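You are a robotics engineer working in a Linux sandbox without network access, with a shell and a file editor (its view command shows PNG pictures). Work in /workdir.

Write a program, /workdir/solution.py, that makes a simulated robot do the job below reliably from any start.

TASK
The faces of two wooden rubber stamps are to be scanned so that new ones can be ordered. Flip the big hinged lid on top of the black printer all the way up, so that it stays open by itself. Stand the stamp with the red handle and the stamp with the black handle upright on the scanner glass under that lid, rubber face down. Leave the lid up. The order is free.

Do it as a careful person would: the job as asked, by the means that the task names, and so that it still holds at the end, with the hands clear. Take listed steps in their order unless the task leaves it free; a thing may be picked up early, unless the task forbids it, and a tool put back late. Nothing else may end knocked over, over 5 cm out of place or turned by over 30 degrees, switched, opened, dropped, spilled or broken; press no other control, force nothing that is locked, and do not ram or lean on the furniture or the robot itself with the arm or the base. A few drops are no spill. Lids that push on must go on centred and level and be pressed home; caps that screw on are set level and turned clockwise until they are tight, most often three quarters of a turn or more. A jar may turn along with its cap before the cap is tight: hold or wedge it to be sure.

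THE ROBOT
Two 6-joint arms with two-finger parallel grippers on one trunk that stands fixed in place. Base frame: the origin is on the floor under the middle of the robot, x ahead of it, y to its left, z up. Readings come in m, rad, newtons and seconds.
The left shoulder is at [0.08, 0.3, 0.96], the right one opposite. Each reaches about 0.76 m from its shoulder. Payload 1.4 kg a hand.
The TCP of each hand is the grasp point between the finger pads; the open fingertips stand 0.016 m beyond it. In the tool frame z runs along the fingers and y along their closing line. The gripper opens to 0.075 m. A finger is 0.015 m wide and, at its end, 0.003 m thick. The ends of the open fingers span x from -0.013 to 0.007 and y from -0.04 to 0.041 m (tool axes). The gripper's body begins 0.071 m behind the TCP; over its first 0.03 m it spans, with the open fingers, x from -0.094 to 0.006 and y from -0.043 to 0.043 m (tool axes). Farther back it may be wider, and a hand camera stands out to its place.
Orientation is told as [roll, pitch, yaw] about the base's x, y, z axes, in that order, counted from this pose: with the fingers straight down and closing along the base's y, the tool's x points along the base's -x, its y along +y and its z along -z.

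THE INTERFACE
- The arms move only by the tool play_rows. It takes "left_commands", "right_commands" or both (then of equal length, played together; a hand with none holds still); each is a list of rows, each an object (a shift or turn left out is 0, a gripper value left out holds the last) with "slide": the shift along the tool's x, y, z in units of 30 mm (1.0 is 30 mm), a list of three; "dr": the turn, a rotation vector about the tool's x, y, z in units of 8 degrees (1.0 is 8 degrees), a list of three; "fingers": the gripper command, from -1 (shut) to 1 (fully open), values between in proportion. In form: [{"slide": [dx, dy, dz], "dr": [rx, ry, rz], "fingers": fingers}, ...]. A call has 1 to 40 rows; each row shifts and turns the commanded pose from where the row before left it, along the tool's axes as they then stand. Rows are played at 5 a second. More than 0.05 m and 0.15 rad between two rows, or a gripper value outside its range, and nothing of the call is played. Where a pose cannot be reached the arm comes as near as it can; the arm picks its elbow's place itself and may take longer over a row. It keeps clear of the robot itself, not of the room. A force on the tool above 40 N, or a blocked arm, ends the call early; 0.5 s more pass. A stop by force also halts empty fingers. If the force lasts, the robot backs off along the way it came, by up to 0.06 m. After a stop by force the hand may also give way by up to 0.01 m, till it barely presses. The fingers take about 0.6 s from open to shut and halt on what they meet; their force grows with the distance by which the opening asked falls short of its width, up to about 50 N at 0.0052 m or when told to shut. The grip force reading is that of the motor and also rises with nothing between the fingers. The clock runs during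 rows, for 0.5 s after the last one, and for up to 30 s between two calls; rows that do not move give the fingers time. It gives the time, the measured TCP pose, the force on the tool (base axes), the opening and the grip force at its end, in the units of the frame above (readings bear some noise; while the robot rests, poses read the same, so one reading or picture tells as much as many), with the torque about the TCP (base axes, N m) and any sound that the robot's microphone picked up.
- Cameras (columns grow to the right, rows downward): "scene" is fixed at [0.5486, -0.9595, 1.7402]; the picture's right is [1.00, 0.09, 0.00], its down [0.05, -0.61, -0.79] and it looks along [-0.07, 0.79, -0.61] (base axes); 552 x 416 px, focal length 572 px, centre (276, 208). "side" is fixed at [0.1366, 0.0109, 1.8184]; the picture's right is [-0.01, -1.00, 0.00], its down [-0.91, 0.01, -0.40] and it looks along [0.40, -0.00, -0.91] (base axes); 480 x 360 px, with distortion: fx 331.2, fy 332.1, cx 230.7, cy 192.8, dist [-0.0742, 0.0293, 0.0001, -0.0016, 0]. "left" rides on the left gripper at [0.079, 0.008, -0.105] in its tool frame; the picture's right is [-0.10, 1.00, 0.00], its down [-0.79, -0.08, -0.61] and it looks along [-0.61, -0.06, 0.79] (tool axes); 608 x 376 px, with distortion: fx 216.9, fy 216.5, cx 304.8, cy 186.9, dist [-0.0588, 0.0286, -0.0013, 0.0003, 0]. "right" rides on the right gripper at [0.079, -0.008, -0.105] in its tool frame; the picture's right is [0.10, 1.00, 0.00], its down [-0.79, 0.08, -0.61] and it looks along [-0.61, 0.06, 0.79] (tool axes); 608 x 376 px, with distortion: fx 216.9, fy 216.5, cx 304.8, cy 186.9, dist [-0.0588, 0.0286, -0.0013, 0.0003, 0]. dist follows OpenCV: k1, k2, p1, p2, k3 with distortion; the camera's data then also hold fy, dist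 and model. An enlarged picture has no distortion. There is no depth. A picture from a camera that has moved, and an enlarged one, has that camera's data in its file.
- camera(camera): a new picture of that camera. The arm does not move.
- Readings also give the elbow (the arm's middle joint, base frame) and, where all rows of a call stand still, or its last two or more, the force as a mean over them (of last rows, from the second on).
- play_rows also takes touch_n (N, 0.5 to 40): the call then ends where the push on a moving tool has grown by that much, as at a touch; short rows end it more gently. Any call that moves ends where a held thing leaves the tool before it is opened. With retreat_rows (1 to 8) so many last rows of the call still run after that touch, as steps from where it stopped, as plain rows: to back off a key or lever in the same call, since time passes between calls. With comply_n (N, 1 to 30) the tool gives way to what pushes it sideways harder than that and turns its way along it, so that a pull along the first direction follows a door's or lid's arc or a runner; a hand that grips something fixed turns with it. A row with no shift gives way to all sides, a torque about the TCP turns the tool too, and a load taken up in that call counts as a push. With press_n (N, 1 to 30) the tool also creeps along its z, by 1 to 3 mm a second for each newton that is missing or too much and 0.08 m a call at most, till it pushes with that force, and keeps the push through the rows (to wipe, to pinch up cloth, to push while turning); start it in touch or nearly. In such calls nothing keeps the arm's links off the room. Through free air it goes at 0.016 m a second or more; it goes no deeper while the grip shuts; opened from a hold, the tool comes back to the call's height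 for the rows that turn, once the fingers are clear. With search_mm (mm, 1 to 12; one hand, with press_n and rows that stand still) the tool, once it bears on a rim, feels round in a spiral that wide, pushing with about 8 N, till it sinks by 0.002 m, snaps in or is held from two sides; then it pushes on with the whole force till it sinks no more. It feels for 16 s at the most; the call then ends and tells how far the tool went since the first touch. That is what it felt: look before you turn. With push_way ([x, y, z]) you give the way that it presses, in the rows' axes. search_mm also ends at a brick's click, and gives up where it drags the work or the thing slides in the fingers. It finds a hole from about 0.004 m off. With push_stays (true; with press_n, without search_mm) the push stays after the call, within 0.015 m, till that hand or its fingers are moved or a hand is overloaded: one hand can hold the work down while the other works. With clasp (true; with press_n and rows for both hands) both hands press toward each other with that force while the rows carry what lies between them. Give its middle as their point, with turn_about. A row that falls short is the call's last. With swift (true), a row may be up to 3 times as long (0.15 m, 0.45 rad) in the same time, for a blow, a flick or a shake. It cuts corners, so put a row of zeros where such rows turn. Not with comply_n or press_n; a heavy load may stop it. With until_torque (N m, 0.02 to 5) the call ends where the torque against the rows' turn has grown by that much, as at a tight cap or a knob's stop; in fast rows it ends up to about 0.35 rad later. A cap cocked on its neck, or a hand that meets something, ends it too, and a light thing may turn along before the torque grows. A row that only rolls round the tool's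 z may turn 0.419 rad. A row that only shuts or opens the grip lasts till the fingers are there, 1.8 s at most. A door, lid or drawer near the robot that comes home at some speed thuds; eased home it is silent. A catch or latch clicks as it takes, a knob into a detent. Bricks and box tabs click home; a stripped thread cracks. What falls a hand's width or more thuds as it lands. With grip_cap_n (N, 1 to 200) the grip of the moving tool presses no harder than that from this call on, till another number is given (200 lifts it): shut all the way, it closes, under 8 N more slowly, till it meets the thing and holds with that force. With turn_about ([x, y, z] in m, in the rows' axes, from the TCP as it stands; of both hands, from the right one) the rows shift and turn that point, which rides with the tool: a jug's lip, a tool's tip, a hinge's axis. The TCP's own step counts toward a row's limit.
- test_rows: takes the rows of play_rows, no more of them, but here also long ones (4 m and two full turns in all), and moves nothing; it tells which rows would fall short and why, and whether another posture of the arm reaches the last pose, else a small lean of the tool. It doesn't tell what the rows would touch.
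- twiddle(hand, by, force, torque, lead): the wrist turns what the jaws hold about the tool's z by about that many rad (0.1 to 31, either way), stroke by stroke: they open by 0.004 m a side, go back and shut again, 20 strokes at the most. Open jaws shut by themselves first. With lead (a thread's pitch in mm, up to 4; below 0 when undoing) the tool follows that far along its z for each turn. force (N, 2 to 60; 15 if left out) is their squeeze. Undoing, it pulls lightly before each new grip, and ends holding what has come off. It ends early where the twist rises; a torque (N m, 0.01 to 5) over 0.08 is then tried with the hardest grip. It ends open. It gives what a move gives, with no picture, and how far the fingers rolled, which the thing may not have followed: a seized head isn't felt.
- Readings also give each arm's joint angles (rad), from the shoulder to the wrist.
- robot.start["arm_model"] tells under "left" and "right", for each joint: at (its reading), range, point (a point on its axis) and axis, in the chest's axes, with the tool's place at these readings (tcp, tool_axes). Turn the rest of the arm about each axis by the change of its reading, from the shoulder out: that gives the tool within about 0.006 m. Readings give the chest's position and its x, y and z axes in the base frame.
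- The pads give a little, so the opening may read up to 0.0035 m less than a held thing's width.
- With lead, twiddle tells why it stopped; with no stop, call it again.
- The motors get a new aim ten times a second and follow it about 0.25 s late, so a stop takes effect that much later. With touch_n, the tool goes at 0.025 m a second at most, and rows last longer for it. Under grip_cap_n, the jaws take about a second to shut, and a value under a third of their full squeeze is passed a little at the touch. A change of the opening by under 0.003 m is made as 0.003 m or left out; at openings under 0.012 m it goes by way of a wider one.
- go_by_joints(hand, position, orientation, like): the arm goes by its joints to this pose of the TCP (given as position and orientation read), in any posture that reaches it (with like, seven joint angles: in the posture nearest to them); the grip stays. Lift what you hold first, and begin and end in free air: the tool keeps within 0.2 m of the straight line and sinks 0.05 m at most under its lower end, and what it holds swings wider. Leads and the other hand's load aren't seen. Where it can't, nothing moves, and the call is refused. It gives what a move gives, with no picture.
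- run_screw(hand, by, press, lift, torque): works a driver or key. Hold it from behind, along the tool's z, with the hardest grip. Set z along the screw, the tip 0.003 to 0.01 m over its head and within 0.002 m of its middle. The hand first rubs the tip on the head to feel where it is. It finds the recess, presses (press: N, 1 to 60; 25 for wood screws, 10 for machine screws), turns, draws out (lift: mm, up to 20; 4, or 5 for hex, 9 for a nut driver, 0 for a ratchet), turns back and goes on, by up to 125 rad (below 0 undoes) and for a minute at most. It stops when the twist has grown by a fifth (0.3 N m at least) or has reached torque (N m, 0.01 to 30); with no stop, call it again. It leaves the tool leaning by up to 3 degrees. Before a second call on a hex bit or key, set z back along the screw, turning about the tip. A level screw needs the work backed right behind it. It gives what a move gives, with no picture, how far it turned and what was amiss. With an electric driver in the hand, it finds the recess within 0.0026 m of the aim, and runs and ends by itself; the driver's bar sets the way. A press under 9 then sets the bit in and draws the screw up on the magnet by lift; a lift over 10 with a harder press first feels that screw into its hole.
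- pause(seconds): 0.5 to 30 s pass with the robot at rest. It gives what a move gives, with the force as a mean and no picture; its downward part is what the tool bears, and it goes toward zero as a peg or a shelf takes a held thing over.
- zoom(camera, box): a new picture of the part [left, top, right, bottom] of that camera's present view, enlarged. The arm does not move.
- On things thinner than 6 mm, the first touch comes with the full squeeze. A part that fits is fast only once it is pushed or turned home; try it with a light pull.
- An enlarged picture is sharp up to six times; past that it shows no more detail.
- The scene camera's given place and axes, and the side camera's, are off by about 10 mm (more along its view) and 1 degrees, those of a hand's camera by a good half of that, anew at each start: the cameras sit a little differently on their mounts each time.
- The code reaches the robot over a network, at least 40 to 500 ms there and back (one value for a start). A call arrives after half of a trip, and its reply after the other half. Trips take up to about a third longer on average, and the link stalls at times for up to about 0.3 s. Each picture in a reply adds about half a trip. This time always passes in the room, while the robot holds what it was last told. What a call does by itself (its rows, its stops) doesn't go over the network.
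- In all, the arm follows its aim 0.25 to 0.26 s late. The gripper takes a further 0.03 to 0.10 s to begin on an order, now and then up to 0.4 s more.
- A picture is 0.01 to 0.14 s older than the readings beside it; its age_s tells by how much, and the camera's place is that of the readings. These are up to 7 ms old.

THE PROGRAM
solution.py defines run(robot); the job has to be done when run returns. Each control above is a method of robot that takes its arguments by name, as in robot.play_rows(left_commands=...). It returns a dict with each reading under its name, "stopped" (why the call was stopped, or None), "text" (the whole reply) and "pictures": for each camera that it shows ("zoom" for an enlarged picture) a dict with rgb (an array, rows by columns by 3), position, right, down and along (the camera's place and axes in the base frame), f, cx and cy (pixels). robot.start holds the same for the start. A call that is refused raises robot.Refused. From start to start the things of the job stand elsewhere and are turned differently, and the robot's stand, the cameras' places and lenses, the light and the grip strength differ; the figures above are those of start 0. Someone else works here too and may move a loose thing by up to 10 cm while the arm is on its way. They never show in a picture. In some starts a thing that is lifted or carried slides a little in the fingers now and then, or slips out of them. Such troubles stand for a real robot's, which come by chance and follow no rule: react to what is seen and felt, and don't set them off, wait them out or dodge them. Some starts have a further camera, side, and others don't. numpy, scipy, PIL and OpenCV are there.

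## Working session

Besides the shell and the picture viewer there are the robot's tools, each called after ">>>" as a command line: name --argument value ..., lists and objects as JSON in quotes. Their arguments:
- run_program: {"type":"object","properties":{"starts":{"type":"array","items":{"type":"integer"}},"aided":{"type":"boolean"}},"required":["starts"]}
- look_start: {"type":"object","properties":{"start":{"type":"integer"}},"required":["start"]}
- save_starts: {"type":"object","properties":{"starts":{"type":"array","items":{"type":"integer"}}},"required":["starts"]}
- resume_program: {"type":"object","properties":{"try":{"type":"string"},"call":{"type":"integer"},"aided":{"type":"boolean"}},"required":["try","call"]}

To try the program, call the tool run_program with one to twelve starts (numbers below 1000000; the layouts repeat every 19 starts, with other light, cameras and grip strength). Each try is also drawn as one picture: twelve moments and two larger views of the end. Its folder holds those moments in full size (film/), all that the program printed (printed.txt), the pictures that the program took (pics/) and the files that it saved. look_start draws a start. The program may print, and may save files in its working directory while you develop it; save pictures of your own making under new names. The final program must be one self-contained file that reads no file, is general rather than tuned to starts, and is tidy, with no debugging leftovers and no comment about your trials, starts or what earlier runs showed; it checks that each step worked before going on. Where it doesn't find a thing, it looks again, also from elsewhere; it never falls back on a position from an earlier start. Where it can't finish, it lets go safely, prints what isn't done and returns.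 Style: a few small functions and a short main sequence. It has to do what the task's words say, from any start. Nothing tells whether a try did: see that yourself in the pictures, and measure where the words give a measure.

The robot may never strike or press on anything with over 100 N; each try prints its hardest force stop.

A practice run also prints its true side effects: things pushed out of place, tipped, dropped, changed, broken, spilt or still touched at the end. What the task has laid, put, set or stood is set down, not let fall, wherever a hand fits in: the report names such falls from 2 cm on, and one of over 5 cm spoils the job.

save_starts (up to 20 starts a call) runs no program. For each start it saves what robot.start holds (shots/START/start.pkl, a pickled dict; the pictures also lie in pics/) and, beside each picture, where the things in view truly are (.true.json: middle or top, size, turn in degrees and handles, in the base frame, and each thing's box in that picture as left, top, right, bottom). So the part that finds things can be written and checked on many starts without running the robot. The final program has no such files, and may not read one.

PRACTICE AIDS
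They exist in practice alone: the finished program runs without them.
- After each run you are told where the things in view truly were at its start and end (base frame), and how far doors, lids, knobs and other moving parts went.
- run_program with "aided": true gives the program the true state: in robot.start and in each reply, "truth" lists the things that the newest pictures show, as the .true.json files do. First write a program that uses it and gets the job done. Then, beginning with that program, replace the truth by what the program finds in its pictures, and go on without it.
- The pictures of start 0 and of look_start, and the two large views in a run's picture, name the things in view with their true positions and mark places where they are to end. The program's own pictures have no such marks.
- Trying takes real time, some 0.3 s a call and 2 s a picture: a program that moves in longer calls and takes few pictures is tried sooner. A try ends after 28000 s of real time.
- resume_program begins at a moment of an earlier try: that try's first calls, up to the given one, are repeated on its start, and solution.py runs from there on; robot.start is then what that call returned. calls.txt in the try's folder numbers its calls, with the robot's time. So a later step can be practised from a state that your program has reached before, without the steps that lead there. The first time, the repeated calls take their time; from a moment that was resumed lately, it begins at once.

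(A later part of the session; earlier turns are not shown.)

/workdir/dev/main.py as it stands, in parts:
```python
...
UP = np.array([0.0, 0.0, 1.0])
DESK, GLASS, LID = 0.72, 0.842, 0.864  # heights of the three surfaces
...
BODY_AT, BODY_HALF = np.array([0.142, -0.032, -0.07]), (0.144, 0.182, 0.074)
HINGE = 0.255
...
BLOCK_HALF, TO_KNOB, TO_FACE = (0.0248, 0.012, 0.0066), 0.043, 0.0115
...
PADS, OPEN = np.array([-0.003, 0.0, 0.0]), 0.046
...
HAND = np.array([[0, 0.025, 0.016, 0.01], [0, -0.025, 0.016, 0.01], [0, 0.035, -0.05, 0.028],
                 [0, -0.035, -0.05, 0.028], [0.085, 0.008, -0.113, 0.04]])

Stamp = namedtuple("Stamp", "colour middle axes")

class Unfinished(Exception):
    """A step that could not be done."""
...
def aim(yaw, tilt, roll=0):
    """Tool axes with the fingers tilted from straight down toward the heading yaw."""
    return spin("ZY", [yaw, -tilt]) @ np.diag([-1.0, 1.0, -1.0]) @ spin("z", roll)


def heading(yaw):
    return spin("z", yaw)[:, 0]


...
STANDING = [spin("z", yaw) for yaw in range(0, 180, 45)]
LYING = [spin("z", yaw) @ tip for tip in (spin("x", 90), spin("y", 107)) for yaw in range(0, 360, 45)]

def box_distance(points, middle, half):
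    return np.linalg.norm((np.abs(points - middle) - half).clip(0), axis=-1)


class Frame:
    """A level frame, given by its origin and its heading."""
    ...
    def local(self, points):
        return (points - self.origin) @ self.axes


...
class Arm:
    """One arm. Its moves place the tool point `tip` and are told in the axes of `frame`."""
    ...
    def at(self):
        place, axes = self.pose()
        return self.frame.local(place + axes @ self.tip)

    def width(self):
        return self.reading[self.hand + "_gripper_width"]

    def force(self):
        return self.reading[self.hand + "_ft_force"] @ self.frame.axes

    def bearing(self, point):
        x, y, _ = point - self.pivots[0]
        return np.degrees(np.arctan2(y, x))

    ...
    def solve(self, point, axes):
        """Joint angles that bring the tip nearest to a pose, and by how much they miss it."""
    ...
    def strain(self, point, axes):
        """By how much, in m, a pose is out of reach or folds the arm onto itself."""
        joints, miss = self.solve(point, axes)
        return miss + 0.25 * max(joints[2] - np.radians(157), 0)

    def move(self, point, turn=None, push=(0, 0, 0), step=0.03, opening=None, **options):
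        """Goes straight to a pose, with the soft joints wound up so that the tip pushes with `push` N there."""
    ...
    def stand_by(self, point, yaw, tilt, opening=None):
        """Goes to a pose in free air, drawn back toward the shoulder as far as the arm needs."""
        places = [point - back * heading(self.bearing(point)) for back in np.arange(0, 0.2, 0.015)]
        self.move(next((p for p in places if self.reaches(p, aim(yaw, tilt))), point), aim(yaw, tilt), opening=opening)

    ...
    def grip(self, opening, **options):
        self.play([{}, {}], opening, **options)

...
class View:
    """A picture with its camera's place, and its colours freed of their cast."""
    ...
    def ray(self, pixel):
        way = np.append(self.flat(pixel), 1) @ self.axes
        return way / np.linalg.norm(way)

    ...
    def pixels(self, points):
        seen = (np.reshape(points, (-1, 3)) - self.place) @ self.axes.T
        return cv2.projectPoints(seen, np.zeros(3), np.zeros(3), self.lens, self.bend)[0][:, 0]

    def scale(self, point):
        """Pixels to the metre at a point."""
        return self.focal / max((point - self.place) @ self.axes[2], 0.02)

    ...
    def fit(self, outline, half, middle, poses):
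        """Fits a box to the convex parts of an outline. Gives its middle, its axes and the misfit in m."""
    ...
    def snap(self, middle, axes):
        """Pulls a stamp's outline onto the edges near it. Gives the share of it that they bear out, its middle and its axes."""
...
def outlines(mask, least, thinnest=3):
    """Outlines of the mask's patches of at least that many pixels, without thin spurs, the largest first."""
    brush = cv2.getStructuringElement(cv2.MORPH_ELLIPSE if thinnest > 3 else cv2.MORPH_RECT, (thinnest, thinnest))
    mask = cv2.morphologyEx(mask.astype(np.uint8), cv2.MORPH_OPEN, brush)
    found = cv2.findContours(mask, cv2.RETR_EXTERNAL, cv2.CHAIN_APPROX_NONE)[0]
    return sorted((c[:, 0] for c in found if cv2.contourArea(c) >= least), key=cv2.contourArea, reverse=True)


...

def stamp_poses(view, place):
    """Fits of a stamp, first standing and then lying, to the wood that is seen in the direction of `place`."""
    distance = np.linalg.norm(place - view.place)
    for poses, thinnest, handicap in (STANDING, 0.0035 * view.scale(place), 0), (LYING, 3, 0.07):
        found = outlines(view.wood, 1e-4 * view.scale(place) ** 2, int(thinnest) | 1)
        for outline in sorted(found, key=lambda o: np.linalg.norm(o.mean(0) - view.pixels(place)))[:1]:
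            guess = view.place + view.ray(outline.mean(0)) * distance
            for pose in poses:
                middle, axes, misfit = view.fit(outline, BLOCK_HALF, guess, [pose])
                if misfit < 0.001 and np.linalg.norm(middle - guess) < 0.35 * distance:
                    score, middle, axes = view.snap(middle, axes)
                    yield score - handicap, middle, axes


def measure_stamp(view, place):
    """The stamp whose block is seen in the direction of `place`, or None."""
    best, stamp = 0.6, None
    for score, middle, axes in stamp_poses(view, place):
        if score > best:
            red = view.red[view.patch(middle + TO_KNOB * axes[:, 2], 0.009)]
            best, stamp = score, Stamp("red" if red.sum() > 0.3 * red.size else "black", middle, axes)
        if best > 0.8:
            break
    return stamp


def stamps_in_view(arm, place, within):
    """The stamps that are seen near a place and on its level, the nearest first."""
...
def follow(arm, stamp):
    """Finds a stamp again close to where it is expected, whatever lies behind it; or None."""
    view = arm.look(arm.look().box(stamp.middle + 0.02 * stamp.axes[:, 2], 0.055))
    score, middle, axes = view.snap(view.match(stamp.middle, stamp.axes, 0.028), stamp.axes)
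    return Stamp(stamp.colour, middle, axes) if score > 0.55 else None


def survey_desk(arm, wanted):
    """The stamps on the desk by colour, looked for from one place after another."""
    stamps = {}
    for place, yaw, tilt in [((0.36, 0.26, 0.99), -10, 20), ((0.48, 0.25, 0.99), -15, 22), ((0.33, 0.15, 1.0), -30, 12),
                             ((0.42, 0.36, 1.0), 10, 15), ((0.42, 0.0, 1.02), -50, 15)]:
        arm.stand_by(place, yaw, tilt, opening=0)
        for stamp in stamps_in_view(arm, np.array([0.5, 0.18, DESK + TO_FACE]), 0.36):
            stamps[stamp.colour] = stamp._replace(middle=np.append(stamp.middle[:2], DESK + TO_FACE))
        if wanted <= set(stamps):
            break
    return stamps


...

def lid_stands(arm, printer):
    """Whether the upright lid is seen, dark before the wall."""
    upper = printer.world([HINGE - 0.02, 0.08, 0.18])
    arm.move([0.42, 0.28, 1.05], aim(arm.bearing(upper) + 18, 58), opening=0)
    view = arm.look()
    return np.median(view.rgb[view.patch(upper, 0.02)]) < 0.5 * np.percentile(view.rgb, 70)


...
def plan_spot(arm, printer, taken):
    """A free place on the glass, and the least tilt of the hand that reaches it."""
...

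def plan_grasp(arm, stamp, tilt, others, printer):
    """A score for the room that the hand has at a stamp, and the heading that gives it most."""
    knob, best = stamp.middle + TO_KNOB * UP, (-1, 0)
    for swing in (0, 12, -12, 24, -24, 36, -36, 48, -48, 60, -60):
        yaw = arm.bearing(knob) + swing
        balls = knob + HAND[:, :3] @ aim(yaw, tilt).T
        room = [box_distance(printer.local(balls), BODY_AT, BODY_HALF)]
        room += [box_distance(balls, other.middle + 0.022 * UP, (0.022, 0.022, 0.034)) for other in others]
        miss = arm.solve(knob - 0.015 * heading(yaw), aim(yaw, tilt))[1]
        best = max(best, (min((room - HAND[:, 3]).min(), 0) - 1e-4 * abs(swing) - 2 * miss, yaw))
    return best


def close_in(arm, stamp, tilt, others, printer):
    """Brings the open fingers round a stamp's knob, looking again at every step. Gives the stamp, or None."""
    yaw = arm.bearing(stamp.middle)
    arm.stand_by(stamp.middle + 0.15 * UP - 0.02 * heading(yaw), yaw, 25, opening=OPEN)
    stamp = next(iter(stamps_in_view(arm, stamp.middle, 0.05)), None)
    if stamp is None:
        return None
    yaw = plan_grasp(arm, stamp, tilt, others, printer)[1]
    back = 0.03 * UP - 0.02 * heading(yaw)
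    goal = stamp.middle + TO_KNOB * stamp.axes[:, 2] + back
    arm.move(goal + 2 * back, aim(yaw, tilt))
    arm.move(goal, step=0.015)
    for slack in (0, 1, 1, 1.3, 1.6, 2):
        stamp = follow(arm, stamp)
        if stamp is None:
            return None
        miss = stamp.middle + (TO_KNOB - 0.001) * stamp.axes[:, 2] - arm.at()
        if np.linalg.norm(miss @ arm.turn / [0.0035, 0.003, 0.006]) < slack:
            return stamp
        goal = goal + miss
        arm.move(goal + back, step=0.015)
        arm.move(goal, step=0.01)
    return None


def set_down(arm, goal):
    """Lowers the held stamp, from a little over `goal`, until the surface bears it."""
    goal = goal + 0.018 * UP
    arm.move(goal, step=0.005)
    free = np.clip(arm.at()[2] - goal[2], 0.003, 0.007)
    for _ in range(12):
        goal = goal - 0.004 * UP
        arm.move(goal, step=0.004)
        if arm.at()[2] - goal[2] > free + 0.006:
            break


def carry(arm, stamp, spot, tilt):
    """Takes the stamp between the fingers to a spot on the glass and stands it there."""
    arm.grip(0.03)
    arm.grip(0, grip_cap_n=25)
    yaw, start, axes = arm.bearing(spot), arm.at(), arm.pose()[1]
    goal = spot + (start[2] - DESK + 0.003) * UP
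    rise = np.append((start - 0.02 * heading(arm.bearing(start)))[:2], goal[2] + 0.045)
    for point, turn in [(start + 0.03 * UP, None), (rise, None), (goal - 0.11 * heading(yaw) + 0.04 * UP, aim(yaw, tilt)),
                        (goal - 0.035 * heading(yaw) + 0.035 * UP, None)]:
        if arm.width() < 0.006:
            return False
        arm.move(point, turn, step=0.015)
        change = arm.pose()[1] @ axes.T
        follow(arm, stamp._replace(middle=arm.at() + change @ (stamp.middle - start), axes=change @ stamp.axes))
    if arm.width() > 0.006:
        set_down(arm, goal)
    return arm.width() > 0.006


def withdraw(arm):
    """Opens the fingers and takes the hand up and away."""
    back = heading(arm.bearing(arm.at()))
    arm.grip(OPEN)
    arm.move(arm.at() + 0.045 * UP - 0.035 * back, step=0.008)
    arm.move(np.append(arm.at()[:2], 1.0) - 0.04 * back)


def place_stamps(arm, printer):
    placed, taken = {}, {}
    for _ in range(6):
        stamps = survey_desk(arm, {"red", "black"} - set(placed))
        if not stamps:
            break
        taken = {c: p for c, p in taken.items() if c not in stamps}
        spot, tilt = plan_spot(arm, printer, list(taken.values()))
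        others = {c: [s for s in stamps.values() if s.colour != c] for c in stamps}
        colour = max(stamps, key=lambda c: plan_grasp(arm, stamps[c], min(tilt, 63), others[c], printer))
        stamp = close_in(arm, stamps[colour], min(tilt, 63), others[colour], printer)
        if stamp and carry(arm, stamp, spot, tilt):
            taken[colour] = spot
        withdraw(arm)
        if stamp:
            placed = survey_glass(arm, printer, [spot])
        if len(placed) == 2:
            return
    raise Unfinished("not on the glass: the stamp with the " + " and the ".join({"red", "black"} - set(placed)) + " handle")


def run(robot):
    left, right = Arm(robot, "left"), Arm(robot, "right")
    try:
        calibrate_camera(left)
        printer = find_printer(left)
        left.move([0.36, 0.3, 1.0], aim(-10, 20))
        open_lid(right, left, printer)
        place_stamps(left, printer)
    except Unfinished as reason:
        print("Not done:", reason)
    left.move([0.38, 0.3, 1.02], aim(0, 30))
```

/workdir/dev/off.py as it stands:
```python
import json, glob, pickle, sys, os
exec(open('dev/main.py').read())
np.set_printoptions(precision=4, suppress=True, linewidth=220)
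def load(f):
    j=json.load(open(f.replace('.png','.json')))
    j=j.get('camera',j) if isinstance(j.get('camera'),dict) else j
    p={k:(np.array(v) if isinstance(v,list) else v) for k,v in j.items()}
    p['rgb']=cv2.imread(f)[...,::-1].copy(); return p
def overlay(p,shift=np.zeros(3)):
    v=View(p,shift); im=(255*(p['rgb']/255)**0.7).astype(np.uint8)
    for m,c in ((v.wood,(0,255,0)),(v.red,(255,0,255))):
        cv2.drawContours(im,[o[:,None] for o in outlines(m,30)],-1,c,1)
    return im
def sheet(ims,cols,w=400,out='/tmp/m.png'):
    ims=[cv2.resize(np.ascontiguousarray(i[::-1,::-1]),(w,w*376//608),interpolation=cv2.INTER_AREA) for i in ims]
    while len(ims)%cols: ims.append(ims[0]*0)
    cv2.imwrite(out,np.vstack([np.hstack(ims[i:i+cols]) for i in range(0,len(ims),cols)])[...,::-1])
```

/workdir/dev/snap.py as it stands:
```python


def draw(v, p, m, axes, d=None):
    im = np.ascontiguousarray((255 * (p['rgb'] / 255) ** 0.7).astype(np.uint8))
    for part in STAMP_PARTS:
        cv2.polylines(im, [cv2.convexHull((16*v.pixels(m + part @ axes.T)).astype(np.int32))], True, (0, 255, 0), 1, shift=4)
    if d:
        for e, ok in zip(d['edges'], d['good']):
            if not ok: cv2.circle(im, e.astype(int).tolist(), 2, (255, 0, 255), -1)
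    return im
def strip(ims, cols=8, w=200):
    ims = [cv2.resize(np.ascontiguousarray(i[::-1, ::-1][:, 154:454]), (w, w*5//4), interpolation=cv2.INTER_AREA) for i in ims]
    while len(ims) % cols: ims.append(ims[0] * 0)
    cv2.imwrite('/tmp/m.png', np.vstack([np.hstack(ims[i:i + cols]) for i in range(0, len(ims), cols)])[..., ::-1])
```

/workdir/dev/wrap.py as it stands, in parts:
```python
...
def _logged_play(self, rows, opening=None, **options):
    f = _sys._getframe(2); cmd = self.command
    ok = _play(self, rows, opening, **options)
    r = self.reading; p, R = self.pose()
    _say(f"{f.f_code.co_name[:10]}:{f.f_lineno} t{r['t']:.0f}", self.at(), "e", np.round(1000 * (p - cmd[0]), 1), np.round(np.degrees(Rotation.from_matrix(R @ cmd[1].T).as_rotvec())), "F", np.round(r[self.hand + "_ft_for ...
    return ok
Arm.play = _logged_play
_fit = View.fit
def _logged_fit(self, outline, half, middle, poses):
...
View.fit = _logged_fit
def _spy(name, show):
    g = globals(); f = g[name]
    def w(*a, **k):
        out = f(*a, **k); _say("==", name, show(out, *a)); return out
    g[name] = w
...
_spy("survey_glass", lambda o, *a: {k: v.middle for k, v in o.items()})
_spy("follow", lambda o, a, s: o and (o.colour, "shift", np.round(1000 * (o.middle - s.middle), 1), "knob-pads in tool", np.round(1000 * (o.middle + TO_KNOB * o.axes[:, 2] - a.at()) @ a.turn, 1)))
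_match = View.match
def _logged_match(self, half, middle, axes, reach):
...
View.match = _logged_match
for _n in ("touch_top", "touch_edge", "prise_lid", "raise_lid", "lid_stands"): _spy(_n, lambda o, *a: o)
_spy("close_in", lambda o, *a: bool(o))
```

```bash
cd /workdir; cp dev/main.py dev/main_v3.py; python - <<'E'
s=open('dev/main.py').read()
old=s[s.index("def stamp_poses"):s.index("def measure_stamp")]
new='''def stamp_poses(view, place):
    """Fits of a stamp, first standing and then lying, to the wood that is seen in the direction of `place`."""
    distance, thick = np.linalg.norm(place - view.place), int(0.0035 * view.scale(place)) | 1
    for poses, thinnest, handicap in (STANDING, 3, 0), (STANDING, thick, 0), (LYING, 3, 0.07):
        found = outlines(view.wood, 1e-4 * view.scale(place) ** 2, thinnest)
        for outline in sorted(found, key=lambda o: np.linalg.norm(o.mean(0) - view.pixels(place)))[:1]:
            guess = view.place + view.ray(outline.mean(0)) * distance
            for pose in poses:
                middle, axes, misfit = view.fit(outline, BLOCK_HALF, guess, [pose])
                if misfit < 0.001 and np.linalg.norm(middle - guess) < 0.5 * distance:
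                    score, middle, axes = view.snap(middle, axes)
                    yield score - handicap, middle, axes


'''
s=s.replace(old,new); open('dev/main.py','w').write(s)
E
time python /tmp/t5.py
```

```text
166 found 118 time [0.0732 0.9373 1.8778]
best scores [0.0, 0.0, 0.0, 0.0, 0.0, 0.0, 0.0, 0.0, 0.0, 0.0, 0.0, 0.0, 0.0, 0.0, 0.0, 0.0, 0.0, 0.0, 0.0, 0.0, 0.0, 0.0, 0.0, 0.0, 0.0, 0.0, 0.0, 0.0, 0.0, 0.0, 0.0, 0.0, 0.0, 0.0, 0.09, 0.11, 0.16, 0.26, 0.28, 0.28, 0.42, 0.48, 0.49, 0.5, 0.5, 0.54, 0.58, 0.6, 0.73, 0.74, 0.74, 0.74, 0.76, 0.76, 0.77, 0.78, 0.79, 0.81, 0.82, 0.83, 0.83, 0.83, 0.83, 0.84, 0.85, 0.85, 0.86, 0.86, 0.86, 0.86, 0.87, 0.87, 0.88, 0.88, 0.89, 0.89, 0.89, 0.89, 0.89, 0.9, 0.9, 0.9, 0.9, 0.9, 0.9, 0.9, 0.91, 0.91, 0.91, 0.91, 0.91, 0.91, 0.92, 0.92, 0.92, 0.92, 0.92, 0.92, 0.92, 0.92, 0.92, 0.92, 0.92, 0.92, 0.93, 0.93, 0.93, 0.93, 0.93, 0.93, 0.93, 0.93, 0.93, 0.93, 0.93, 0.93, 0.93, 0.93, 0.94, 0.94, 0.94, 0.94, 0.95, 0.95, 0.95, 0.95, 0.95, 0.95, 0.95, 0.95, 0.95, 0.96, 0.96, 0.96, 0.96, 0.96, 0.96, 0.96, 0.96, 0.96, 0.97, 0.97, 0.97, 0.97, 0.97, 0.97, 0.97, 0.98, 0.98, 0.98, 0.98, 0.98, 0.98, 0.98, 0.98, 0.99, 0.99, 0.99, 0.99, 0.99, 0.99, 0.99, 0.99, 0.99, 1.0, 1.0]
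025_start40/pics/118_zoom.png [0.5, 0.46, 0.43, 0.43] None
025_start40/pics/119_zoom.png [0.5, 0.48, 0.48, 0.47] None
025_start42/pics/157_zoom.png [0.49, 0.49, 0.47, 0.4] None
025_start42/pics/158_zoom.png [0.76, 0.72, 0.72, 0.72] ('black', array([-0.  ,  0.01,  1.  ]))
025_start42/pics/208_zoom.png [0.74, 0.74, 0.73, 0.66] ('black', array([-0.01, -0.  ,  1.  ]))
025_start44/pics/117_zoom.png [0.48, 0.41, 0.41, 0.4] None
025_start45/pics/119_zoom.png [0.42, 0.42, 0.41, 0.4] None
025_start46/pics/122_zoom.png [0.6, 0.59, 0.57, 0.54] None
025_start46/pics/123_zoom.png [0.74, 0.74, 0.74, 0.47] ('black', array([ 0.98, -0.18, -0.01]))
025_start46/pics/180_zoom.png [0.77, 0.77, 0.77, 0.46] ('black', array([ 0.98, -0.19, -0.  ]))
025_start46/pics/181_zoom.png [0.84, 0.28] ('red', array([ 0.98, -0.21,  0.05]))
025_start47/pics/081_zoom.png [0.74, 0.74, 0.71, 0.71] ('black', array([-0.02, -0.05,  1.  ]))
025_start47/pics/128_zoom.png [0.54, 0.5, 0.48, 0.44] None
025_start47/pics/133_zoom.png [0.73, 0.73, 0.73, 0.73] ('black', array([-0.02, -0.05,  1.  ]))
025_start47/pics/138_zoom.png [0.78, 0.77, 0.75, 0.75] ('black', array([-0.09, -0.01,  1.  ]))
025_start47/pics/187_zoom.png [0.76, 0.76, 0.76, 0.76] ('black', array([-0.09, -0.04,  1.  ]))
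026_start50/pics/085_zoom.png [0.79, 0.78, 0.78, 0.52] ('black', array([ 0.01, -0.01,  1.  ]))
026_start50/pics/155_zoom.png [0.58, 0.55, 0.55, 0.54] None
real	0m26.539s
user	0m49.595s
sys	0m0.704s
```

```bash
cd /workdir; cat > /tmp/t7.py <<'E'
exec(open('dev/off.py').read())
class R: pass
for s in range(19):
    r=R(); r.start=pickle.load(open(f'shots/{s}/start.pkl','rb'))
    arm=Arm(r,'left')
    T={}
    for f in glob.glob(f'shots/{s}/pics/*.true.json'):
        j=json.load(open(f)); j=j if isinstance(j,list) else j.get('things',j)
        for t in j: T[t['name']]=t
    lid=T['scanner lid']; 
    pr=Frame([lid['pivot'][0]-HINGE, lid['pivot'][1], LID],0)
    sp,tilt=plan_spot(arm,pr,[]); sp2,tilt2=plan_spot(arm,pr,[sp])
    out=f"{s} pr{pr.origin[:2]} tilts {tilt},{tilt2} "
    for n,t in T.items():
        if 'stamp' in n:
            m=np.array(t['centre']); m[2]=DESK+TO_FACE; knob=m+TO_KNOB*UP; yaw=arm.bearing(knob); tl=min(tilt2,63)
            el=lambda p:int(np.degrees(arm.solve(p,aim(yaw,tl))[0][2]))
            back=0.03*UP-0.02*heading(yaw)
            out+=f"| {m[:2]} el {el(knob)},{el(knob+back)},{el(knob+back+0.06*UP)},{el(np.append(knob[:2]-0.02*heading(yaw)[:2],0.945))},{el(np.append(knob[:2],0.945))} "
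    print(out)
E
python /tmp/t7.py
```

```text
0 pr[ 0.534 -0.102] tilts 56,56 | [0.396 0.277] el 162,166,162,149,146 | [0.481 0.225] el 140,145,142,133,128 
1 pr[ 0.534 -0.152] tilts 62,62 | [0.407 0.137] el 154,159,157,147,144 | [0.467 0.305] el 148,154,152,143,139 
2 pr[ 0.584 -0.152] tilts 70,70 | [0.41 0.15] el 155,161,159,149,145 | [0.592 0.072] el 103,110,109,103,97 
3 pr[ 0.534 -0.152] tilts 62,62 | [0.498 0.175] el 137,142,141,133,128 | [0.52  0.247] el 135,140,139,131,127 
4 pr[ 0.584 -0.152] tilts 70,70 | [0.44  0.084] el 142,147,146,138,134 | [0.475 0.162] el 142,147,146,138,133 
5 pr[ 0.584 -0.102] tilts 64,66 | [0.593 0.191] el 114,120,119,112,107 | [0.501 0.214] el 139,144,143,135,131 
6 pr[ 0.534 -0.102] tilts 56,56 | [0.502 0.243] el 135,140,138,129,124 | [0.412 0.216] el 156,160,157,145,141 
7 pr[ 0.534 -0.102] tilts 56,56 | [0.505 0.155] el 130,135,132,124,119 | [0.428 0.283] el 154,159,155,144,140 
8 pr[ 0.584 -0.152] tilts 70,70 | [0.433 0.215] el 155,160,158,149,145 | [0.533 0.302] el 133,139,137,130,125 
9 pr[ 0.584 -0.102] tilts 64,66 | [0.463 0.246] el 149,155,153,144,140 | [0.582 0.153] el 114,120,119,113,107 
10 pr[ 0.584 -0.102] tilts 64,66 | [0.598 0.171] el 111,117,116,110,104 | [0.486 0.336] el 144,150,148,140,136 
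11 pr[ 0.534 -0.102] tilts 56,56 | [0.436 0.152] el 146,151,147,137,133 | [0.389 0.297] el 163,168,163,150,147 
12 pr[ 0.484 -0.102] tilts 48,48 | [0.348 0.164] el 160,164,157,144,140 | [0.504 0.362] el 128,133,129,119,114 
13 pr[ 0.534 -0.152] tilts 62,62 | [0.402 0.121] el 153,159,157,147,143 | [0.499 0.304] el 141,146,145,136,132 
14 pr[ 0.484 -0.052] tilts 46,46 | [0.391 0.247] el 155,158,152,139,136 | [0.472 0.342] el 135,140,135,124,120 
15 pr[ 0.534 -0.152] tilts 62,62 | [0.545 0.116] el 120,126,125,118,113 | [0.523 0.315] el 135,140,139,131,127 
16 pr[ 0.534 -0.102] tilts 56,56 | [0.457 0.122] el 138,143,140,131,127 | [0.556 0.192] el 119,125,122,114,109 
17 pr[ 0.584 -0.052] tilts 60,62 | [0.449 0.249] el 152,157,155,146,142 | [0.611 0.412] el 108,114,113,106,100 
18 pr[ 0.584 -0.102] tilts 64,66 | [0.399 0.13 ] el 155,161,159,149,145 | [0.473 0.164] el 142,148,146,138,134 
```

```bash
cd /workdir; for r in runs/021_start0 runs/026_start49 runs/026_start50 runs/027_start50; do echo $r; grep -h "^close_in\|^carry" $r/log.txt | grep -o "el1[56][0-9]" | sort | uniq -c | tr '\n' ' '; echo; done; grep -n "^close_in" runs/026_start49/log.txt | cut -c1-170 | head -20; cat runs/027_start50/printed.txt | head -30 | cut -c1-300
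```

```text
runs/021_start0

runs/026_start49
      1 el150       4 el162       2 el166       1 el167 
runs/026_start50
      1 el157       1 el164       9 el165 
runs/027_start50

74:close_in:562 t100 [0.3355 0.2893 0.8686] e [ 0.7 -1.1 -1.5] [-0.  0. -0.] F [ 5. -1.  1.] w 0.0465 el167  lid 88.0 piv [0.799, -0.101] | paid [0.436, 0.152, 0.754] y44
75:close_in:563 t101 [0.3736 0.2874 0.8094] e [-1.1 -1.2 -0.6] [-0. -0.  0.] F [-2. -1.  5.] w 0.0465 el166  lid 88.0 piv [0.799, -0.101] | paid [0.436, 0.152, 0.754] y44
78:close_in:572 t103 [0.3741 0.2948 0.8124] e [ 2.8 -0.1 -0.6] [ 0. -0.  0.] F [ 3. -1. -5.] w 0.0465 el166  lid 88.0 piv [0.799, -0.101] | paid [0.436, 0.152, 0.754] y44
79:close_in:573 t104 [0.3897 0.2948 0.7818] e [-1.6  0.8 -1.2] [0. 0. 0.] F [-1. -1.  3.] w 0.0465 el162  lid 88.0 piv [0.799, -0.101] | paid [0.436, 0.152, 0.754] y44 t0
119:close_in:562 t146 [0.3896 0.1582 0.871 ] e [ 4.4 -0.8 -0.6] [0. 1. 1.] F [ 5. -1. -0.] w 0.0457 el150  lid 88.0 piv [0.799, -0.101] | paid [0.436, 0.152, 0.754] y44 t
120:close_in:563 t148 [0.4217 0.1446 0.8126] e [-0.1  1.7  1. ] [0. 0. 1.] F [-2.  1.  2.] w 0.0457 el147  lid 88.0 piv [0.799, -0.101] | paid [0.436, 0.152, 0.754] y44 t
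123:close_in:572 t149 [0.4157 0.1481 0.8086] e [ 1.7  0.5 -3.4] [0. 1. 1.] F [ 4. -3. -5.] w 0.0457 el148  lid 88.0 piv [0.799, -0.101] | paid [0.436, 0.152, 0.754] y44 t
124:close_in:573 t150 [0.4332 0.1403 0.7836] e [1.  0.7 1.6] [0. 0. 1.] F [-2.  1.  4.] w 0.0457 el144  lid 88.0 piv [0.799, -0.101] | paid [0.436, 0.152, 0.754] y44 t0 |
127:close_in:572 t152 [0.4187 0.1505 0.8076] e [ 4.4 -1.  -1.8] [0. 0. 1.] F [ 3. -3. -6.] w 0.0457 el148  lid 88.0 piv [0.799, -0.101] | paid [0.436, 0.152, 0.754] y44 t
128:close_in:573 t154 [0.4338 0.1444 0.7809] e [1.2 0.9 1.5] [0. 0. 1.] F [-3.  0.  3.] w 0.0457 el144  lid 88.0 piv [0.799, -0.101] | paid [0.436, 0.152, 0.754] y44 t0 |
[0.29781709 0.18895341 0.86293193] [ 25. -26.   0. 164.  -6.  90.   0.]
left hand would fall short: row 1, 2, 3, 4, 5 (row 1: the arm would meet the robot's body; short by 0.009 m and 0.0 rad; another posture of the arm reaches the last pose)
{'stopped': None, 'text': "t: 159.3\nleft_position: [0.2987, 0.1881, 0.8577]\nleft_orientation: [0.004, -0.846, -0.438]\nleft_ft_force: [1.0, 2.2, 2.4]\nleft_ft_torque: [0.0, 0.05, 0.0]\nleft_gripper_width: 0.0457\nleft_gripper_force: 0.0\nleft_joint angles: [0.443, -0.429, 0.0, 2.878, -0.152, 1.58,grep: runs/027_start50/log.txt: No such file or directory
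```

```bash
cd /workdir; python - <<'E'
s=open('dev/main.py').read()
def rep(a,b,new):
    global s
    i=s.index(a); j=s.index(b,i); s=s[:i]+new+s[j:]
s=s.replace("return miss + 0.25 * max(joints[2] - np.radians(157), 0)","return 2 * miss + max(joints[2] - np.radians(157), 0) ** 2")
s=s.replace('"""By how much, in m, a pose is out of reach or folds the arm onto itself."""','"""A cost, in m, for a pose that is out of reach or folds the arm onto itself."""')
rep("def survey_desk","def lid_stands",'''def survey(arm, stations, place, within, wanted):
    """The stamps round a place by colour, looked for from one station after another until the wanted ones are seen."""
    stamps = {}
    for point, yaw, tilt in stations:
        arm.stand_by(point, yaw, tilt, opening=0)
        stamps = {s.colour: s for s in stamps_in_view(arm, place + TO_FACE * UP, within)} | stamps
        if wanted <= set(stamps):
            break
    return stamps


def survey_desk(arm, wanted):
    stations = [((0.36, 0.26, 0.99), -10, 20), ((0.48, 0.25, 0.99), -15, 22), ((0.33, 0.15, 1.0), -30, 12),
                ((0.42, 0.36, 1.0), 10, 15), ((0.42, 0.0, 1.02), -50, 15)]
    stamps = survey(arm, stations, np.array([0.5, 0.18, DESK]), 0.4, wanted)
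    return {c: s._replace(middle=np.append(s.middle[:2], DESK + TO_FACE)) for c, s in stamps.items()}


def survey_glass(arm, spot, wanted):
    yaw = arm.bearing(spot)
    stations = [(spot - 0.11 * heading(yaw + swing) + height * UP, yaw + swing, tilt)
                for swing, height, tilt in [(0, 0.18, 40), (-25, 0.14, 45), (25, 0.2, 35)]]
    return survey(arm, stations, spot, 0.2, wanted)


''')
rep("def plan_grasp","def set_down",'''def plan_grasp(arm, stamp, tilt, others, printer):
    """A score for the room that hand and arm have at a stamp, and the heading that gives them most."""
    knob, best = stamp.middle + TO_KNOB * UP, (-1, 0)
    for swing in range(-72, 73, 12):
        yaw = arm.bearing(knob) + swing
        balls = knob + HAND[:, :3] @ aim(yaw, tilt).T
        room = [box_distance(printer.local(balls), BODY_AT, BODY_HALF)]
        room += [box_distance(balls, other.middle + 0.022 * UP, (0.022, 0.022, 0.034)) for other in others]
        strain = arm.strain(knob + 0.03 * UP - 0.02 * heading(yaw), aim(yaw, tilt))
        best = max(best, (min((room - HAND[:, 3]).min(), 0) - 1e-4 * abs(swing) - strain, yaw))
    return best


def close_in(arm, stamp, tilt, others, printer):
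    """Brings the open fingers round a stamp's knob, looking again at every step. Gives the stamp, or None."""
    yaw = arm.bearing(stamp.middle)
    arm.stand_by(stamp.middle + 0.15 * UP - 0.02 * heading(yaw), yaw, 25, opening=OPEN)
    stamp = next((s for s in stamps_in_view(arm, stamp.middle, 0.05) if s.colour == stamp.colour and stands(s)), None)
    if stamp is None:
        return None
    yaw = plan_grasp(arm, stamp, tilt, others, printer)[1]
    back = 0.03 * UP - 0.02 * heading(yaw)
    goal = stamp.middle + TO_KNOB * stamp.axes[:, 2] + back
    arm.move(goal + 0.06 * UP, aim(yaw, tilt))
    arm.move(goal, step=0.015)
    for slack in (0, 1, 1, 1.3, 1.6, 2):
        stamp = follow(arm, stamp)
        if stamp is None:
            return None
        miss = stamp.middle + (TO_KNOB - 0.001) * stamp.axes[:, 2] - arm.at()
        if np.linalg.norm(miss @ arm.turn / [0.0035, 0.003, 0.006]) < slack:
            return stamp
        goal = goal + miss
        arm.move(goal + back, step=0.015)
        arm.move(goal, step=0.01)
    return None


''')
rep("def carry","def withdraw",'''def carry(arm, stamp, spot, tilt):
    """Takes the stamp between the fingers to a spot on the glass and stands it there. Tells whether it got there."""
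    arm.grip(0.03)
    arm.grip(0, grip_cap_n=25)
    way, start, axes = heading(arm.bearing(spot)), arm.at(), arm.pose()[1]
    goal = spot + (start[2] - DESK + 0.003) * UP
    rise = np.append((start - 0.02 * heading(arm.bearing(start)))[:2], goal[2] + 0.04)
    for point, turn in [(start + 0.03 * UP, None), (rise, None), (goal - 0.11 * way + 0.04 * UP, aim(arm.bearing(spot), tilt)),
                        (goal - 0.035 * way + 0.035 * UP, None)]:
        if not arm.holds():
            return False
        arm.move(point, turn, step=0.015)
    change = arm.pose()[1] @ axes.T
    unslid = stamp._replace(middle=arm.at() + change @ (stamp.middle - start), axes=change @ stamp.axes)
    if arm.holds():
        set_down(arm, goal + unslid.middle - (follow(arm, unslid) or unslid).middle)
    return arm.holds()


''')
rep("def place_stamps","def run",'''def place_stamps(arm, printer):
    """Moves stamps from the desk to the glass until both are seen standing there."""
    placed, taken = set(), {}
    for _ in range(8):
        stamps = {c: s for c, s in survey_desk(arm, COLOURS - placed).items() if stands(s)}
        if not stamps:
            break
        taken = {c: p for c, p in taken.items() if c not in stamps}
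        spot, tilt = plan_spot(arm, printer, list(taken.values()))
        others = {c: [s for s in stamps.values() if s.colour != c] for c in stamps}
        colour = max(stamps, key=lambda c: plan_grasp(arm, stamps[c], min(tilt, 63), others[c], printer))
        stamp = close_in(arm, stamps[colour], min(tilt, 63), others[colour], printer)
        if stamp and carry(arm, stamp, spot, tilt):
            taken[colour] = spot
        withdraw(arm)
        if stamp:
            placed = {c for c, s in survey_glass(arm, spot, set(taken)).items() if stands(s)}
        if placed == COLOURS:
            return
    raise Unfinished("not standing on the glass: the stamp with the " + " and the ".join(COLOURS - placed) + " handle")


''')
s=s.replace('''    def force(self):
''','''    def holds(self):
        return self.width() > 0.006

    def force(self):
''')
s=s.replace('''Stamp = namedtuple''','''COLOURS = {"red", "black"}
Stamp = namedtuple''')
s=s.replace('''def box_distance(''','''def stands(stamp):
    return stamp.axes[2, 2] > 0.9


def box_distance(''')
s=s.replace("except Unfinished as reason:","except (Unfinished, robot.Refused) as reason:")
open('dev/main.py','w').write(s)

w=open('dev/wrap.py').read()
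i=w.index("_fit = View.fit"); j=w.index("def _spy")
w=w[:i]+w[j:]
i=w.index("_match = View.match"); j=w.index("for _n in")
w=w[:i]+'''_snap = View.snap; _SC = []
def _logged_snap(self, m, a):
    o = _snap(self, m, a); _SC.append(round(float(o[0]), 2)); return o
View.snap = _logged_snap
def _scores():
    s = sorted(_SC)[::-1][:2]; _SC.clear(); return s
_spy("measure_stamp", lambda o, *a: (_scores(), o and (o.colour, o.middle, o.axes[:, 2].round(2))))
_spy("plan_grasp", lambda o, arm, s, *a: (s.colour, round(o[0], 4), round(o[1] - arm.bearing(s.middle))))
'''+w[j:]
w=w.replace('o and (o.colour, "shift"','(_scores(),) + (o and (o.colour, "shift"').replace("@ a.turn, 1)))",'@ a.turn, 1)) or ()))')
w=w.replace('(r["stopped"] or "")[:90]','(r["stopped"] or "")[:90] + (" OUT-OF-REACH" if "out of reach" in r["text"] else "")')
open('dev/wrap.py','w').write(w)
E
python -c "import sys; print(sys.version)"; cat dev/main.py dev/wrap.py > solution.py; python -m py_compile solution.py; tail -22 dev/wrap.py
```

```text
3.13.15 (main, Aug  5 2026, 12:25:43) [GCC 15.3.0]
Arm.play = _logged_play
def _spy(name, show):
    g = globals(); f = g[name]
    def w(*a, **k):
        out = f(*a, **k); _say("==", name, show(out, *a)); return out
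    g[name] = w
_spy("calibrate_camera", lambda o, a: np.round(1000 * a.lens_shift, 1))
_spy("printer_frame", lambda o, *a: (o.origin, round(o.yaw, 1)))
_spy("plan_spot", lambda o, *a: o)
_spy("survey_desk", lambda o, *a: {k: v.middle for k, v in o.items()})
_spy("survey_glass", lambda o, *a: {k: v.middle for k, v in o.items()})
_spy("follow", lambda o, a, s: (_scores(),) + (o and (o.colour, "shift", np.round(1000 * (o.middle - s.middle), 1), "knob-pads in tool", np.round(1000 * (o.middle + TO_KNOB * o.axes[:, 2] - a.at()) @ a.turn, 1)) or ()))
_snap = View.snap; _SC = []
def _logged_snap(self, m, a):
    o = _snap(self, m, a); _SC.append(round(float(o[0]), 2)); return o
View.snap = _logged_snap
def _scores():
    s = sorted(_SC)[::-1][:2]; _SC.clear(); return s
_spy("measure_stamp", lambda o, *a: (_scores(), o and (o.colour, o.middle, o.axes[:, 2].round(2))))
_spy("plan_grasp", lambda o, arm, s, *a: (s.colour, round(o[0], 4), round(o[1] - arm.bearing(s.middle))))
for _n in ("touch_top", "touch_edge", "prise_lid", "raise_lid", "lid_stands"): _spy(_n, lambda o, *a: o)
_spy("close_in", lambda o, *a: bool(o))
```

>>> run_program --starts '[50,57,58,59,60,61,62,63,64,65,66,67]' --aided true

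```text
start 50: the program ran to its end; ended at 182 s after 148 calls; force stops 0; side effects: none; picture: runs/028_start50/film.png
truly, at the start (base frame, m): scanner lid middle [0.614, -0.07, 0.855], turned to -0.0 degrees (shut 0.0, open 88.0); paid stamp middle [0.348, 0.164, 0.754], turned -153.0 degrees; scanner glass top [0.613, -0.07, 0.842], turned -90.0 degrees; true copy stamp middle [0.504, 0.362, 0.754], turned -147.0 degrees; printer power key middle [0.511, -0.254, 0.864], slid to -0.0 (shut 0.0, open 0.002); printer copy key middle [0.537, -0.254, 0.864], slid to -0.0 (shut 0.0, open 0.002); printer test page key middle [0.563, -0.254, 0.864], slid to -0.0 (shut 0.0, open 0.002); handwritten note middle [0.495, -0.404, 0.75], its own corners [[0.402, -0.452, 0.75], [0.576, -0.471, 0.75], [0.588, -0.356, 0.75], [0.414, -0.338, 0.75]], 100% lying open; printer head cleaning key middle [0.589, -0.254, 0.864], slid to -0.0 (shut 0.0, open 0.002); printer output flap middle [0.485, -0.102, 0.787], turned to 0.0 degrees (shut 0.0, open 88.0); paper slip middle [0.374, -0.095, 0.72], its own corners [[0.365, -0.145, 0.72], [0.424, -0.08, 0.72], [0.384, -0.044, 0.72], [0.325, -0.109, 0.72]], 100% lying open; usb lead middle [0.494, -0.543, 0.768]; paper cassette middle [0.559, -0.102, 0.734], slid to 0.0 (shut 0.0, open 0.165); wad of copy paper middle [0.573, -0.102, 0.733], turned -90.0 degrees; printer plug middle [0.661, -0.421, 0.784], turned 12.0 degrees; printer cord middle [0.68, -0.338, 0.763]
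truly, at the end (base frame, m): scanner lid middle [0.737, -0.07, 0.987], turned to 88.0 degrees (shut 0.0, open 88.0); paid stamp middle [0.613, 0.003, 0.876], turned -132.0 degrees; scanner glass top [0.622, -0.07, 0.842], turned -90.0 degrees; true copy stamp middle [0.575, -0.054, 0.876], turned 171.0 degrees; printer power key middle [0.519, -0.253, 0.864], slid to -0.0 (shut 0.0, open 0.002); printer copy key middle [0.545, -0.253, 0.864], slid to -0.0 (shut 0.0, open 0.002); printer test page key middle [0.571, -0.253, 0.864], slid to -0.0 (shut 0.0, open 0.002); printer head cleaning key middle [0.597, -0.253, 0.864], slid to -0.0 (shut 0.0, open 0.002); handwritten note middle [0.495, -0.404, 0.75], its own corners [[0.402, -0.452, 0.75], [0.576, -0.471, 0.75], [0.588, -0.356, 0.75], [0.414, -0.338, 0.75]], 100% lying open; printer output flap middle [0.495, -0.101, 0.787], turned to 0.0 degrees (shut 0.0, open 88.0); usb lead middle [0.494, -0.543, 0.768]; power strip switch middle [0.617, -0.431, 0.783], turned to 12.0 degrees (shut -12.0, open 12.0); paper slip middle [0.374, -0.095, 0.72], its own corners [[0.365, -0.145, 0.72], [0.424, -0.08, 0.72], [0.384, -0.044, 0.72], [0.325, -0.109, 0.72]], 100% lying open; printer plug middle [0.661, -0.421, 0.784], turned 12.0 degrees; power strip middle [0.661, -0.421, 0.765], turned 12.0 degrees; calculator zero key middle [0.411, -0.637, 0.781], slid to -0.0 (shut 0.0, open 0.002)
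truly, parts that move: scanner lid turns from 0 (shut) to 88 (open) degrees: -0 at the start, -0 to 88 on the way, 88 at the end; printer power key slides from 0 (shut) to 2 (open) mm: -0 at the start, -0 to -0 on the way, -0 at the end; printer copy key slides from 0 (shut) to 2 (open) mm: -0 at the start, -0 to -0 on the way, -0 at the end; printer test page key slides from 0 (shut) to 2 (open) mm: -0 at the start, -0 to -0 on the way, -0 at the end; printer head cleaning key slides from 0 (shut) to 2 (open) mm: -0 at the start, -0 to -0 on the way, -0 at the end; printer output flap turns from 0 (shut) to 88 (open) degrees: 0 at the start, 0 to 0 on the way, 0 at the end; paper cassette slides from 0 (shut) to 165 (open) mm: 0 at the start, 0 to 0 on the way, 0 at the end; ink port flap turns from 0 (shut) to 100 (open) degrees: -0 at the start, -0 to -0 on the way, -0 at the end

start 57: the program ran to its end; ended at 185 s after 145 calls; force stops 0; side effects: none; picture: runs/028_start57/film.png
truly, at the start (base frame, m): scanner lid middle [0.664, -0.07, 0.855], turned to -0.0 degrees (shut 0.0, open 88.0); paid stamp middle [0.396, 0.277, 0.754], turned -145.0 degrees; scanner glass top [0.663, -0.07, 0.842], turned -90.0 degrees; true copy stamp middle [0.481, 0.225, 0.754], turned -118.0 degrees; printer power key middle [0.561, -0.254, 0.864], slid to -0.0 (shut 0.0, open 0.002); printer copy key middle [0.587, -0.254, 0.864], slid to -0.0 (shut 0.0, open 0.002); handwritten note middle [0.545, -0.404, 0.75], its own corners [[0.452, -0.452, 0.75], [0.626, -0.471, 0.75], [0.638, -0.356, 0.75], [0.464, -0.338, 0.75]], 100% lying open; printer output flap middle [0.535, -0.102, 0.787], turned to 0.0 degrees (shut 0.0, open 88.0); paper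 slip middle [0.424, -0.095, 0.72], its own corners [[0.415, -0.145, 0.72], [0.474, -0.08, 0.72], [0.434, -0.044, 0.72], [0.375, -0.109, 0.72]], 100% lying open; usb lead middle [0.544, -0.543, 0.768]; paper cassette middle [0.609, -0.102, 0.734], slid to 0.0 (shut 0.0, open 0.165); wad of copy paper middle [0.623, -0.102, 0.733], turned -90.0 degrees; printer plug middle [0.711, -0.421, 0.784], turned 12.0 degrees; printer cord middle [0.73, -0.338, 0.763]; power strip middle [0.711, -0.421, 0.765], turned 12.0 degrees; calculator zero key middle [0.461, -0.637, 0.781], slid to -0.0 (shut 0.0, open 0.002)
truly, at the end (base frame, m): scanner lid middle [0.785, -0.07, 0.987], turned to 88.0 degrees (shut 0.0, open 88.0); paid stamp middle [0.621, -0.05, 0.876], turned -136.0 degrees; scanner glass top [0.671, -0.068, 0.842], turned -91.0 degrees; true copy stamp middle [0.652, 0.012, 0.876], turned -132.0 degrees; printer power key middle [0.566, -0.251, 0.864], slid to -0.0 (shut 0.0, open 0.002); printer copy key middle [0.592, -0.251, 0.864], slid to -0.0 (shut 0.0, open 0.002); printer test page key middle [0.618, -0.252, 0.864], slid to -0.0 (shut 0.0, open 0.002); printer head cleaning key middle [0.644, -0.252, 0.864], slid to -0.0 (shut 0.0, open 0.002); handwritten note middle [0.545, -0.404, 0.75], its own corners [[0.452, -0.452, 0.75], [0.626, -0.471, 0.75], [0.638, -0.356, 0.75], [0.464, -0.338, 0.75]], 100% lying open; printer output flap middle [0.543, -0.098, 0.787], turned to 0.0 degrees (shut 0.0, open 88.0); usb lead middle [0.544, -0.543, 0.768]; paper slip middle [0.424, -0.095, 0.72], its own corners [[0.415, -0.145, 0.72], [0.474, -0.08, 0.72], [0.434, -0.044, 0.72], [0.375, -0.109, 0.72]], 100% lying open; power strip switch middle [0.667, -0.431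, 0.783], turned to 12.0 degrees (shut -12.0, open 12.0); calculator zero key middle [0.461, -0.637, 0.781], slid to -0.0 (shut 0.0, open 0.002); calculator point key middle [0.48, -0.64, 0.781], slid to -0.0 (shut 0.0, open 0.002); printer plug middle [0.711, -0.421, 0.784], turned 12.0 degrees
truly, parts that move: scanner lid turns from 0 (shut) to 88 (open) degrees: -0 at the start, -0 to 88 on the way, 88 at the end; printer power key slides from 0 (shut) to 2 (open) mm: -0 at the start, -0 to -0 on the way, -0 at the end; printer copy key slides from 0 (shut) to 2 (open) mm: -0 at the start, -0 to -0 on the way, -0 at the end; printer output flap turns from 0 (shut) to 88 (open) degrees: 0 at the start, 0 to 0 on the way, 0 at the end; paper cassette slides from 0 (shut) to 165 (open) mm: 0 at the start, 0 to 0 on the way, 0 at the end; calculator zero key slides from 0 (shut) to 2 (open) mm: -0 at the start, -0 to -0 on the way, -0 at the end; printer test page key slides from 0 (shut) to 2 (open) mm: -0 at the start, -0 to -0 on the way, -0 at the end; printer head cleaning key slides from 0 (shut) to 2 (open) mm: -0 at the start, -0 to -0 on the way, -0 at the end

start 58: the program ran to its end; ended at 237 s after 153 calls; force stops 0; side effects: none; picture: runs/028_start58/film.png
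truly, at the start (base frame, m): scanner lid middle [0.664, -0.12, 0.855], turned to -0.0 degrees (shut 0.0, open 88.0); paid stamp middle [0.407, 0.137, 0.754], turned -58.0 degrees; scanner glass top [0.663, -0.12, 0.842], turned -90.0 degrees; true copy stamp middle [0.467, 0.305, 0.754], turned 129.0 degrees; printer power key middle [0.561, -0.304, 0.864], slid to -0.0 (shut 0.0, open 0.002); printer copy key middle [0.587, -0.304, 0.864], slid to -0.0 (shut 0.0, open 0.002); printer test page key middle [0.613, -0.304, 0.864], slid to -0.0 (shut 0.0, open 0.002); printer output flap middle [0.535, -0.152, 0.787], turned to 0.0 degrees (shut 0.0, open 88.0); paper slip middle [0.424, -0.145, 0.72], its own corners [[0.415, -0.195, 0.72], [0.474, -0.13, 0.72], [0.434, -0.094, 0.72], [0.375, -0.159, 0.72]], 100% lying open; printer head cleaning key middle [0.639, -0.304, 0.864], slid to -0.0 (shut 0.0, open 0.002); handwritten note middle [0.545, -0.454, 0.75], its own corners [[0.452, -0.502, 0.75], [0.626, -0.521, 0.75], [0.638, -0.406, 0.75], [0.464, -0.388, 0.75]], 100% lying open; paper cassette middle [0.609, -0.152, 0.734], slid to 0.0 (shut 0.0, open 0.165); wad of copy paper middle [0.623, -0.152, 0.733], turned -90.0 degrees; power strip switch middle [0.667, -0.481, 0.783], turned to 12.0 degrees (shut -12.0, open 12.0); usb lead middle [0.544, -0.593, 0.768]; printer middle [0.681, -0.152, 0.794], turned -90.0 degrees
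truly, at the end (base frame, m): scanner lid middle [0.786, -0.12, 0.987], turned to 88.0 degrees (shut 0.0, open 88.0); paid stamp middle [0.643, -0.031, 0.876], turned -49.0 degrees; scanner glass top [0.671, -0.12, 0.842], turned -90.0 degrees; true copy stamp middle [0.611, -0.09, 0.876], turned 94.0 degrees; printer power key middle [0.569, -0.304, 0.864], slid to -0.0 (shut 0.0, open 0.002); printer copy key middle [0.595, -0.304, 0.864], slid to -0.0 (shut 0.0, open 0.002); printer test page key middle [0.621, -0.304, 0.864], slid to -0.0 (shut 0.0, open 0.002); printer head cleaning key middle [0.647, -0.304, 0.864], slid to -0.0 (shut 0.0, open 0.002); printer output flap middle [0.544, -0.152, 0.787], turned to 0.0 degrees (shut 0.0, open 88.0); handwritten note middle [0.545, -0.454, 0.75], its own corners [[0.452, -0.502, 0.75], [0.626, -0.521, 0.75], [0.638, -0.406, 0.75], [0.464, -0.388, 0.75]], 100% lying open; paper slip middle [0.424, -0.145, 0.72], its own corners [[0.415, -0.195, 0.72], [0.474, -0.13, 0.72], [0.434, -0.094, 0.72], [0.375, -0.159, 0.72]], 100% lying open; usb lead middle [0.544, -0.593, 0.768]; power strip switch middle [0.667, -0.481, 0.783], turned to 12.0 degrees (shut -12.0, open 12.0); paper cassette middle [0.618, -0.152, 0.734], slid to 0.0 (shut 0.0, open 0.165); wad of copy paper middle [0.631, -0.152, 0.733], turned -90.0 degrees; printer plug middle [0.711, -0.471, 0.784], turned 12.0 degrees
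truly, parts that move: scanner lid turns from 0 (shut) to 88 (open) degrees: -0 at the start, -0 to 88 on the way, 88 at the end; printer power key slides from 0 (shut) to 2 (open) mm: -0 at the start, -0 to -0 on the way, -0 at the end; printer copy key slides from 0 (shut) to 2 (open) mm: -0 at the start, -0 to -0 on the way, -0 at the end; printer test page key slides from 0 (shut) to 2 (open) mm: -0 at the start, -0 to -0 on the way, -0 at the end; printer output flap turns from 0 (shut) to 88 (open) degrees: 0 at the start, 0 to 0 on the way, 0 at the end; printer head cleaning key slides from 0 (shut) to 2 (open) mm: -0 at the start, -0 to -0 on the way, -0 at the end; paper cassette slides from 0 (shut) to 165 (open) mm: 0 at the start, 0 to 0 on the way, 0 at the end; power strip switch turns from -12 (shut) to 12 (open) degrees: 12 at the start, 12 to 12 on the way, 12 at the end

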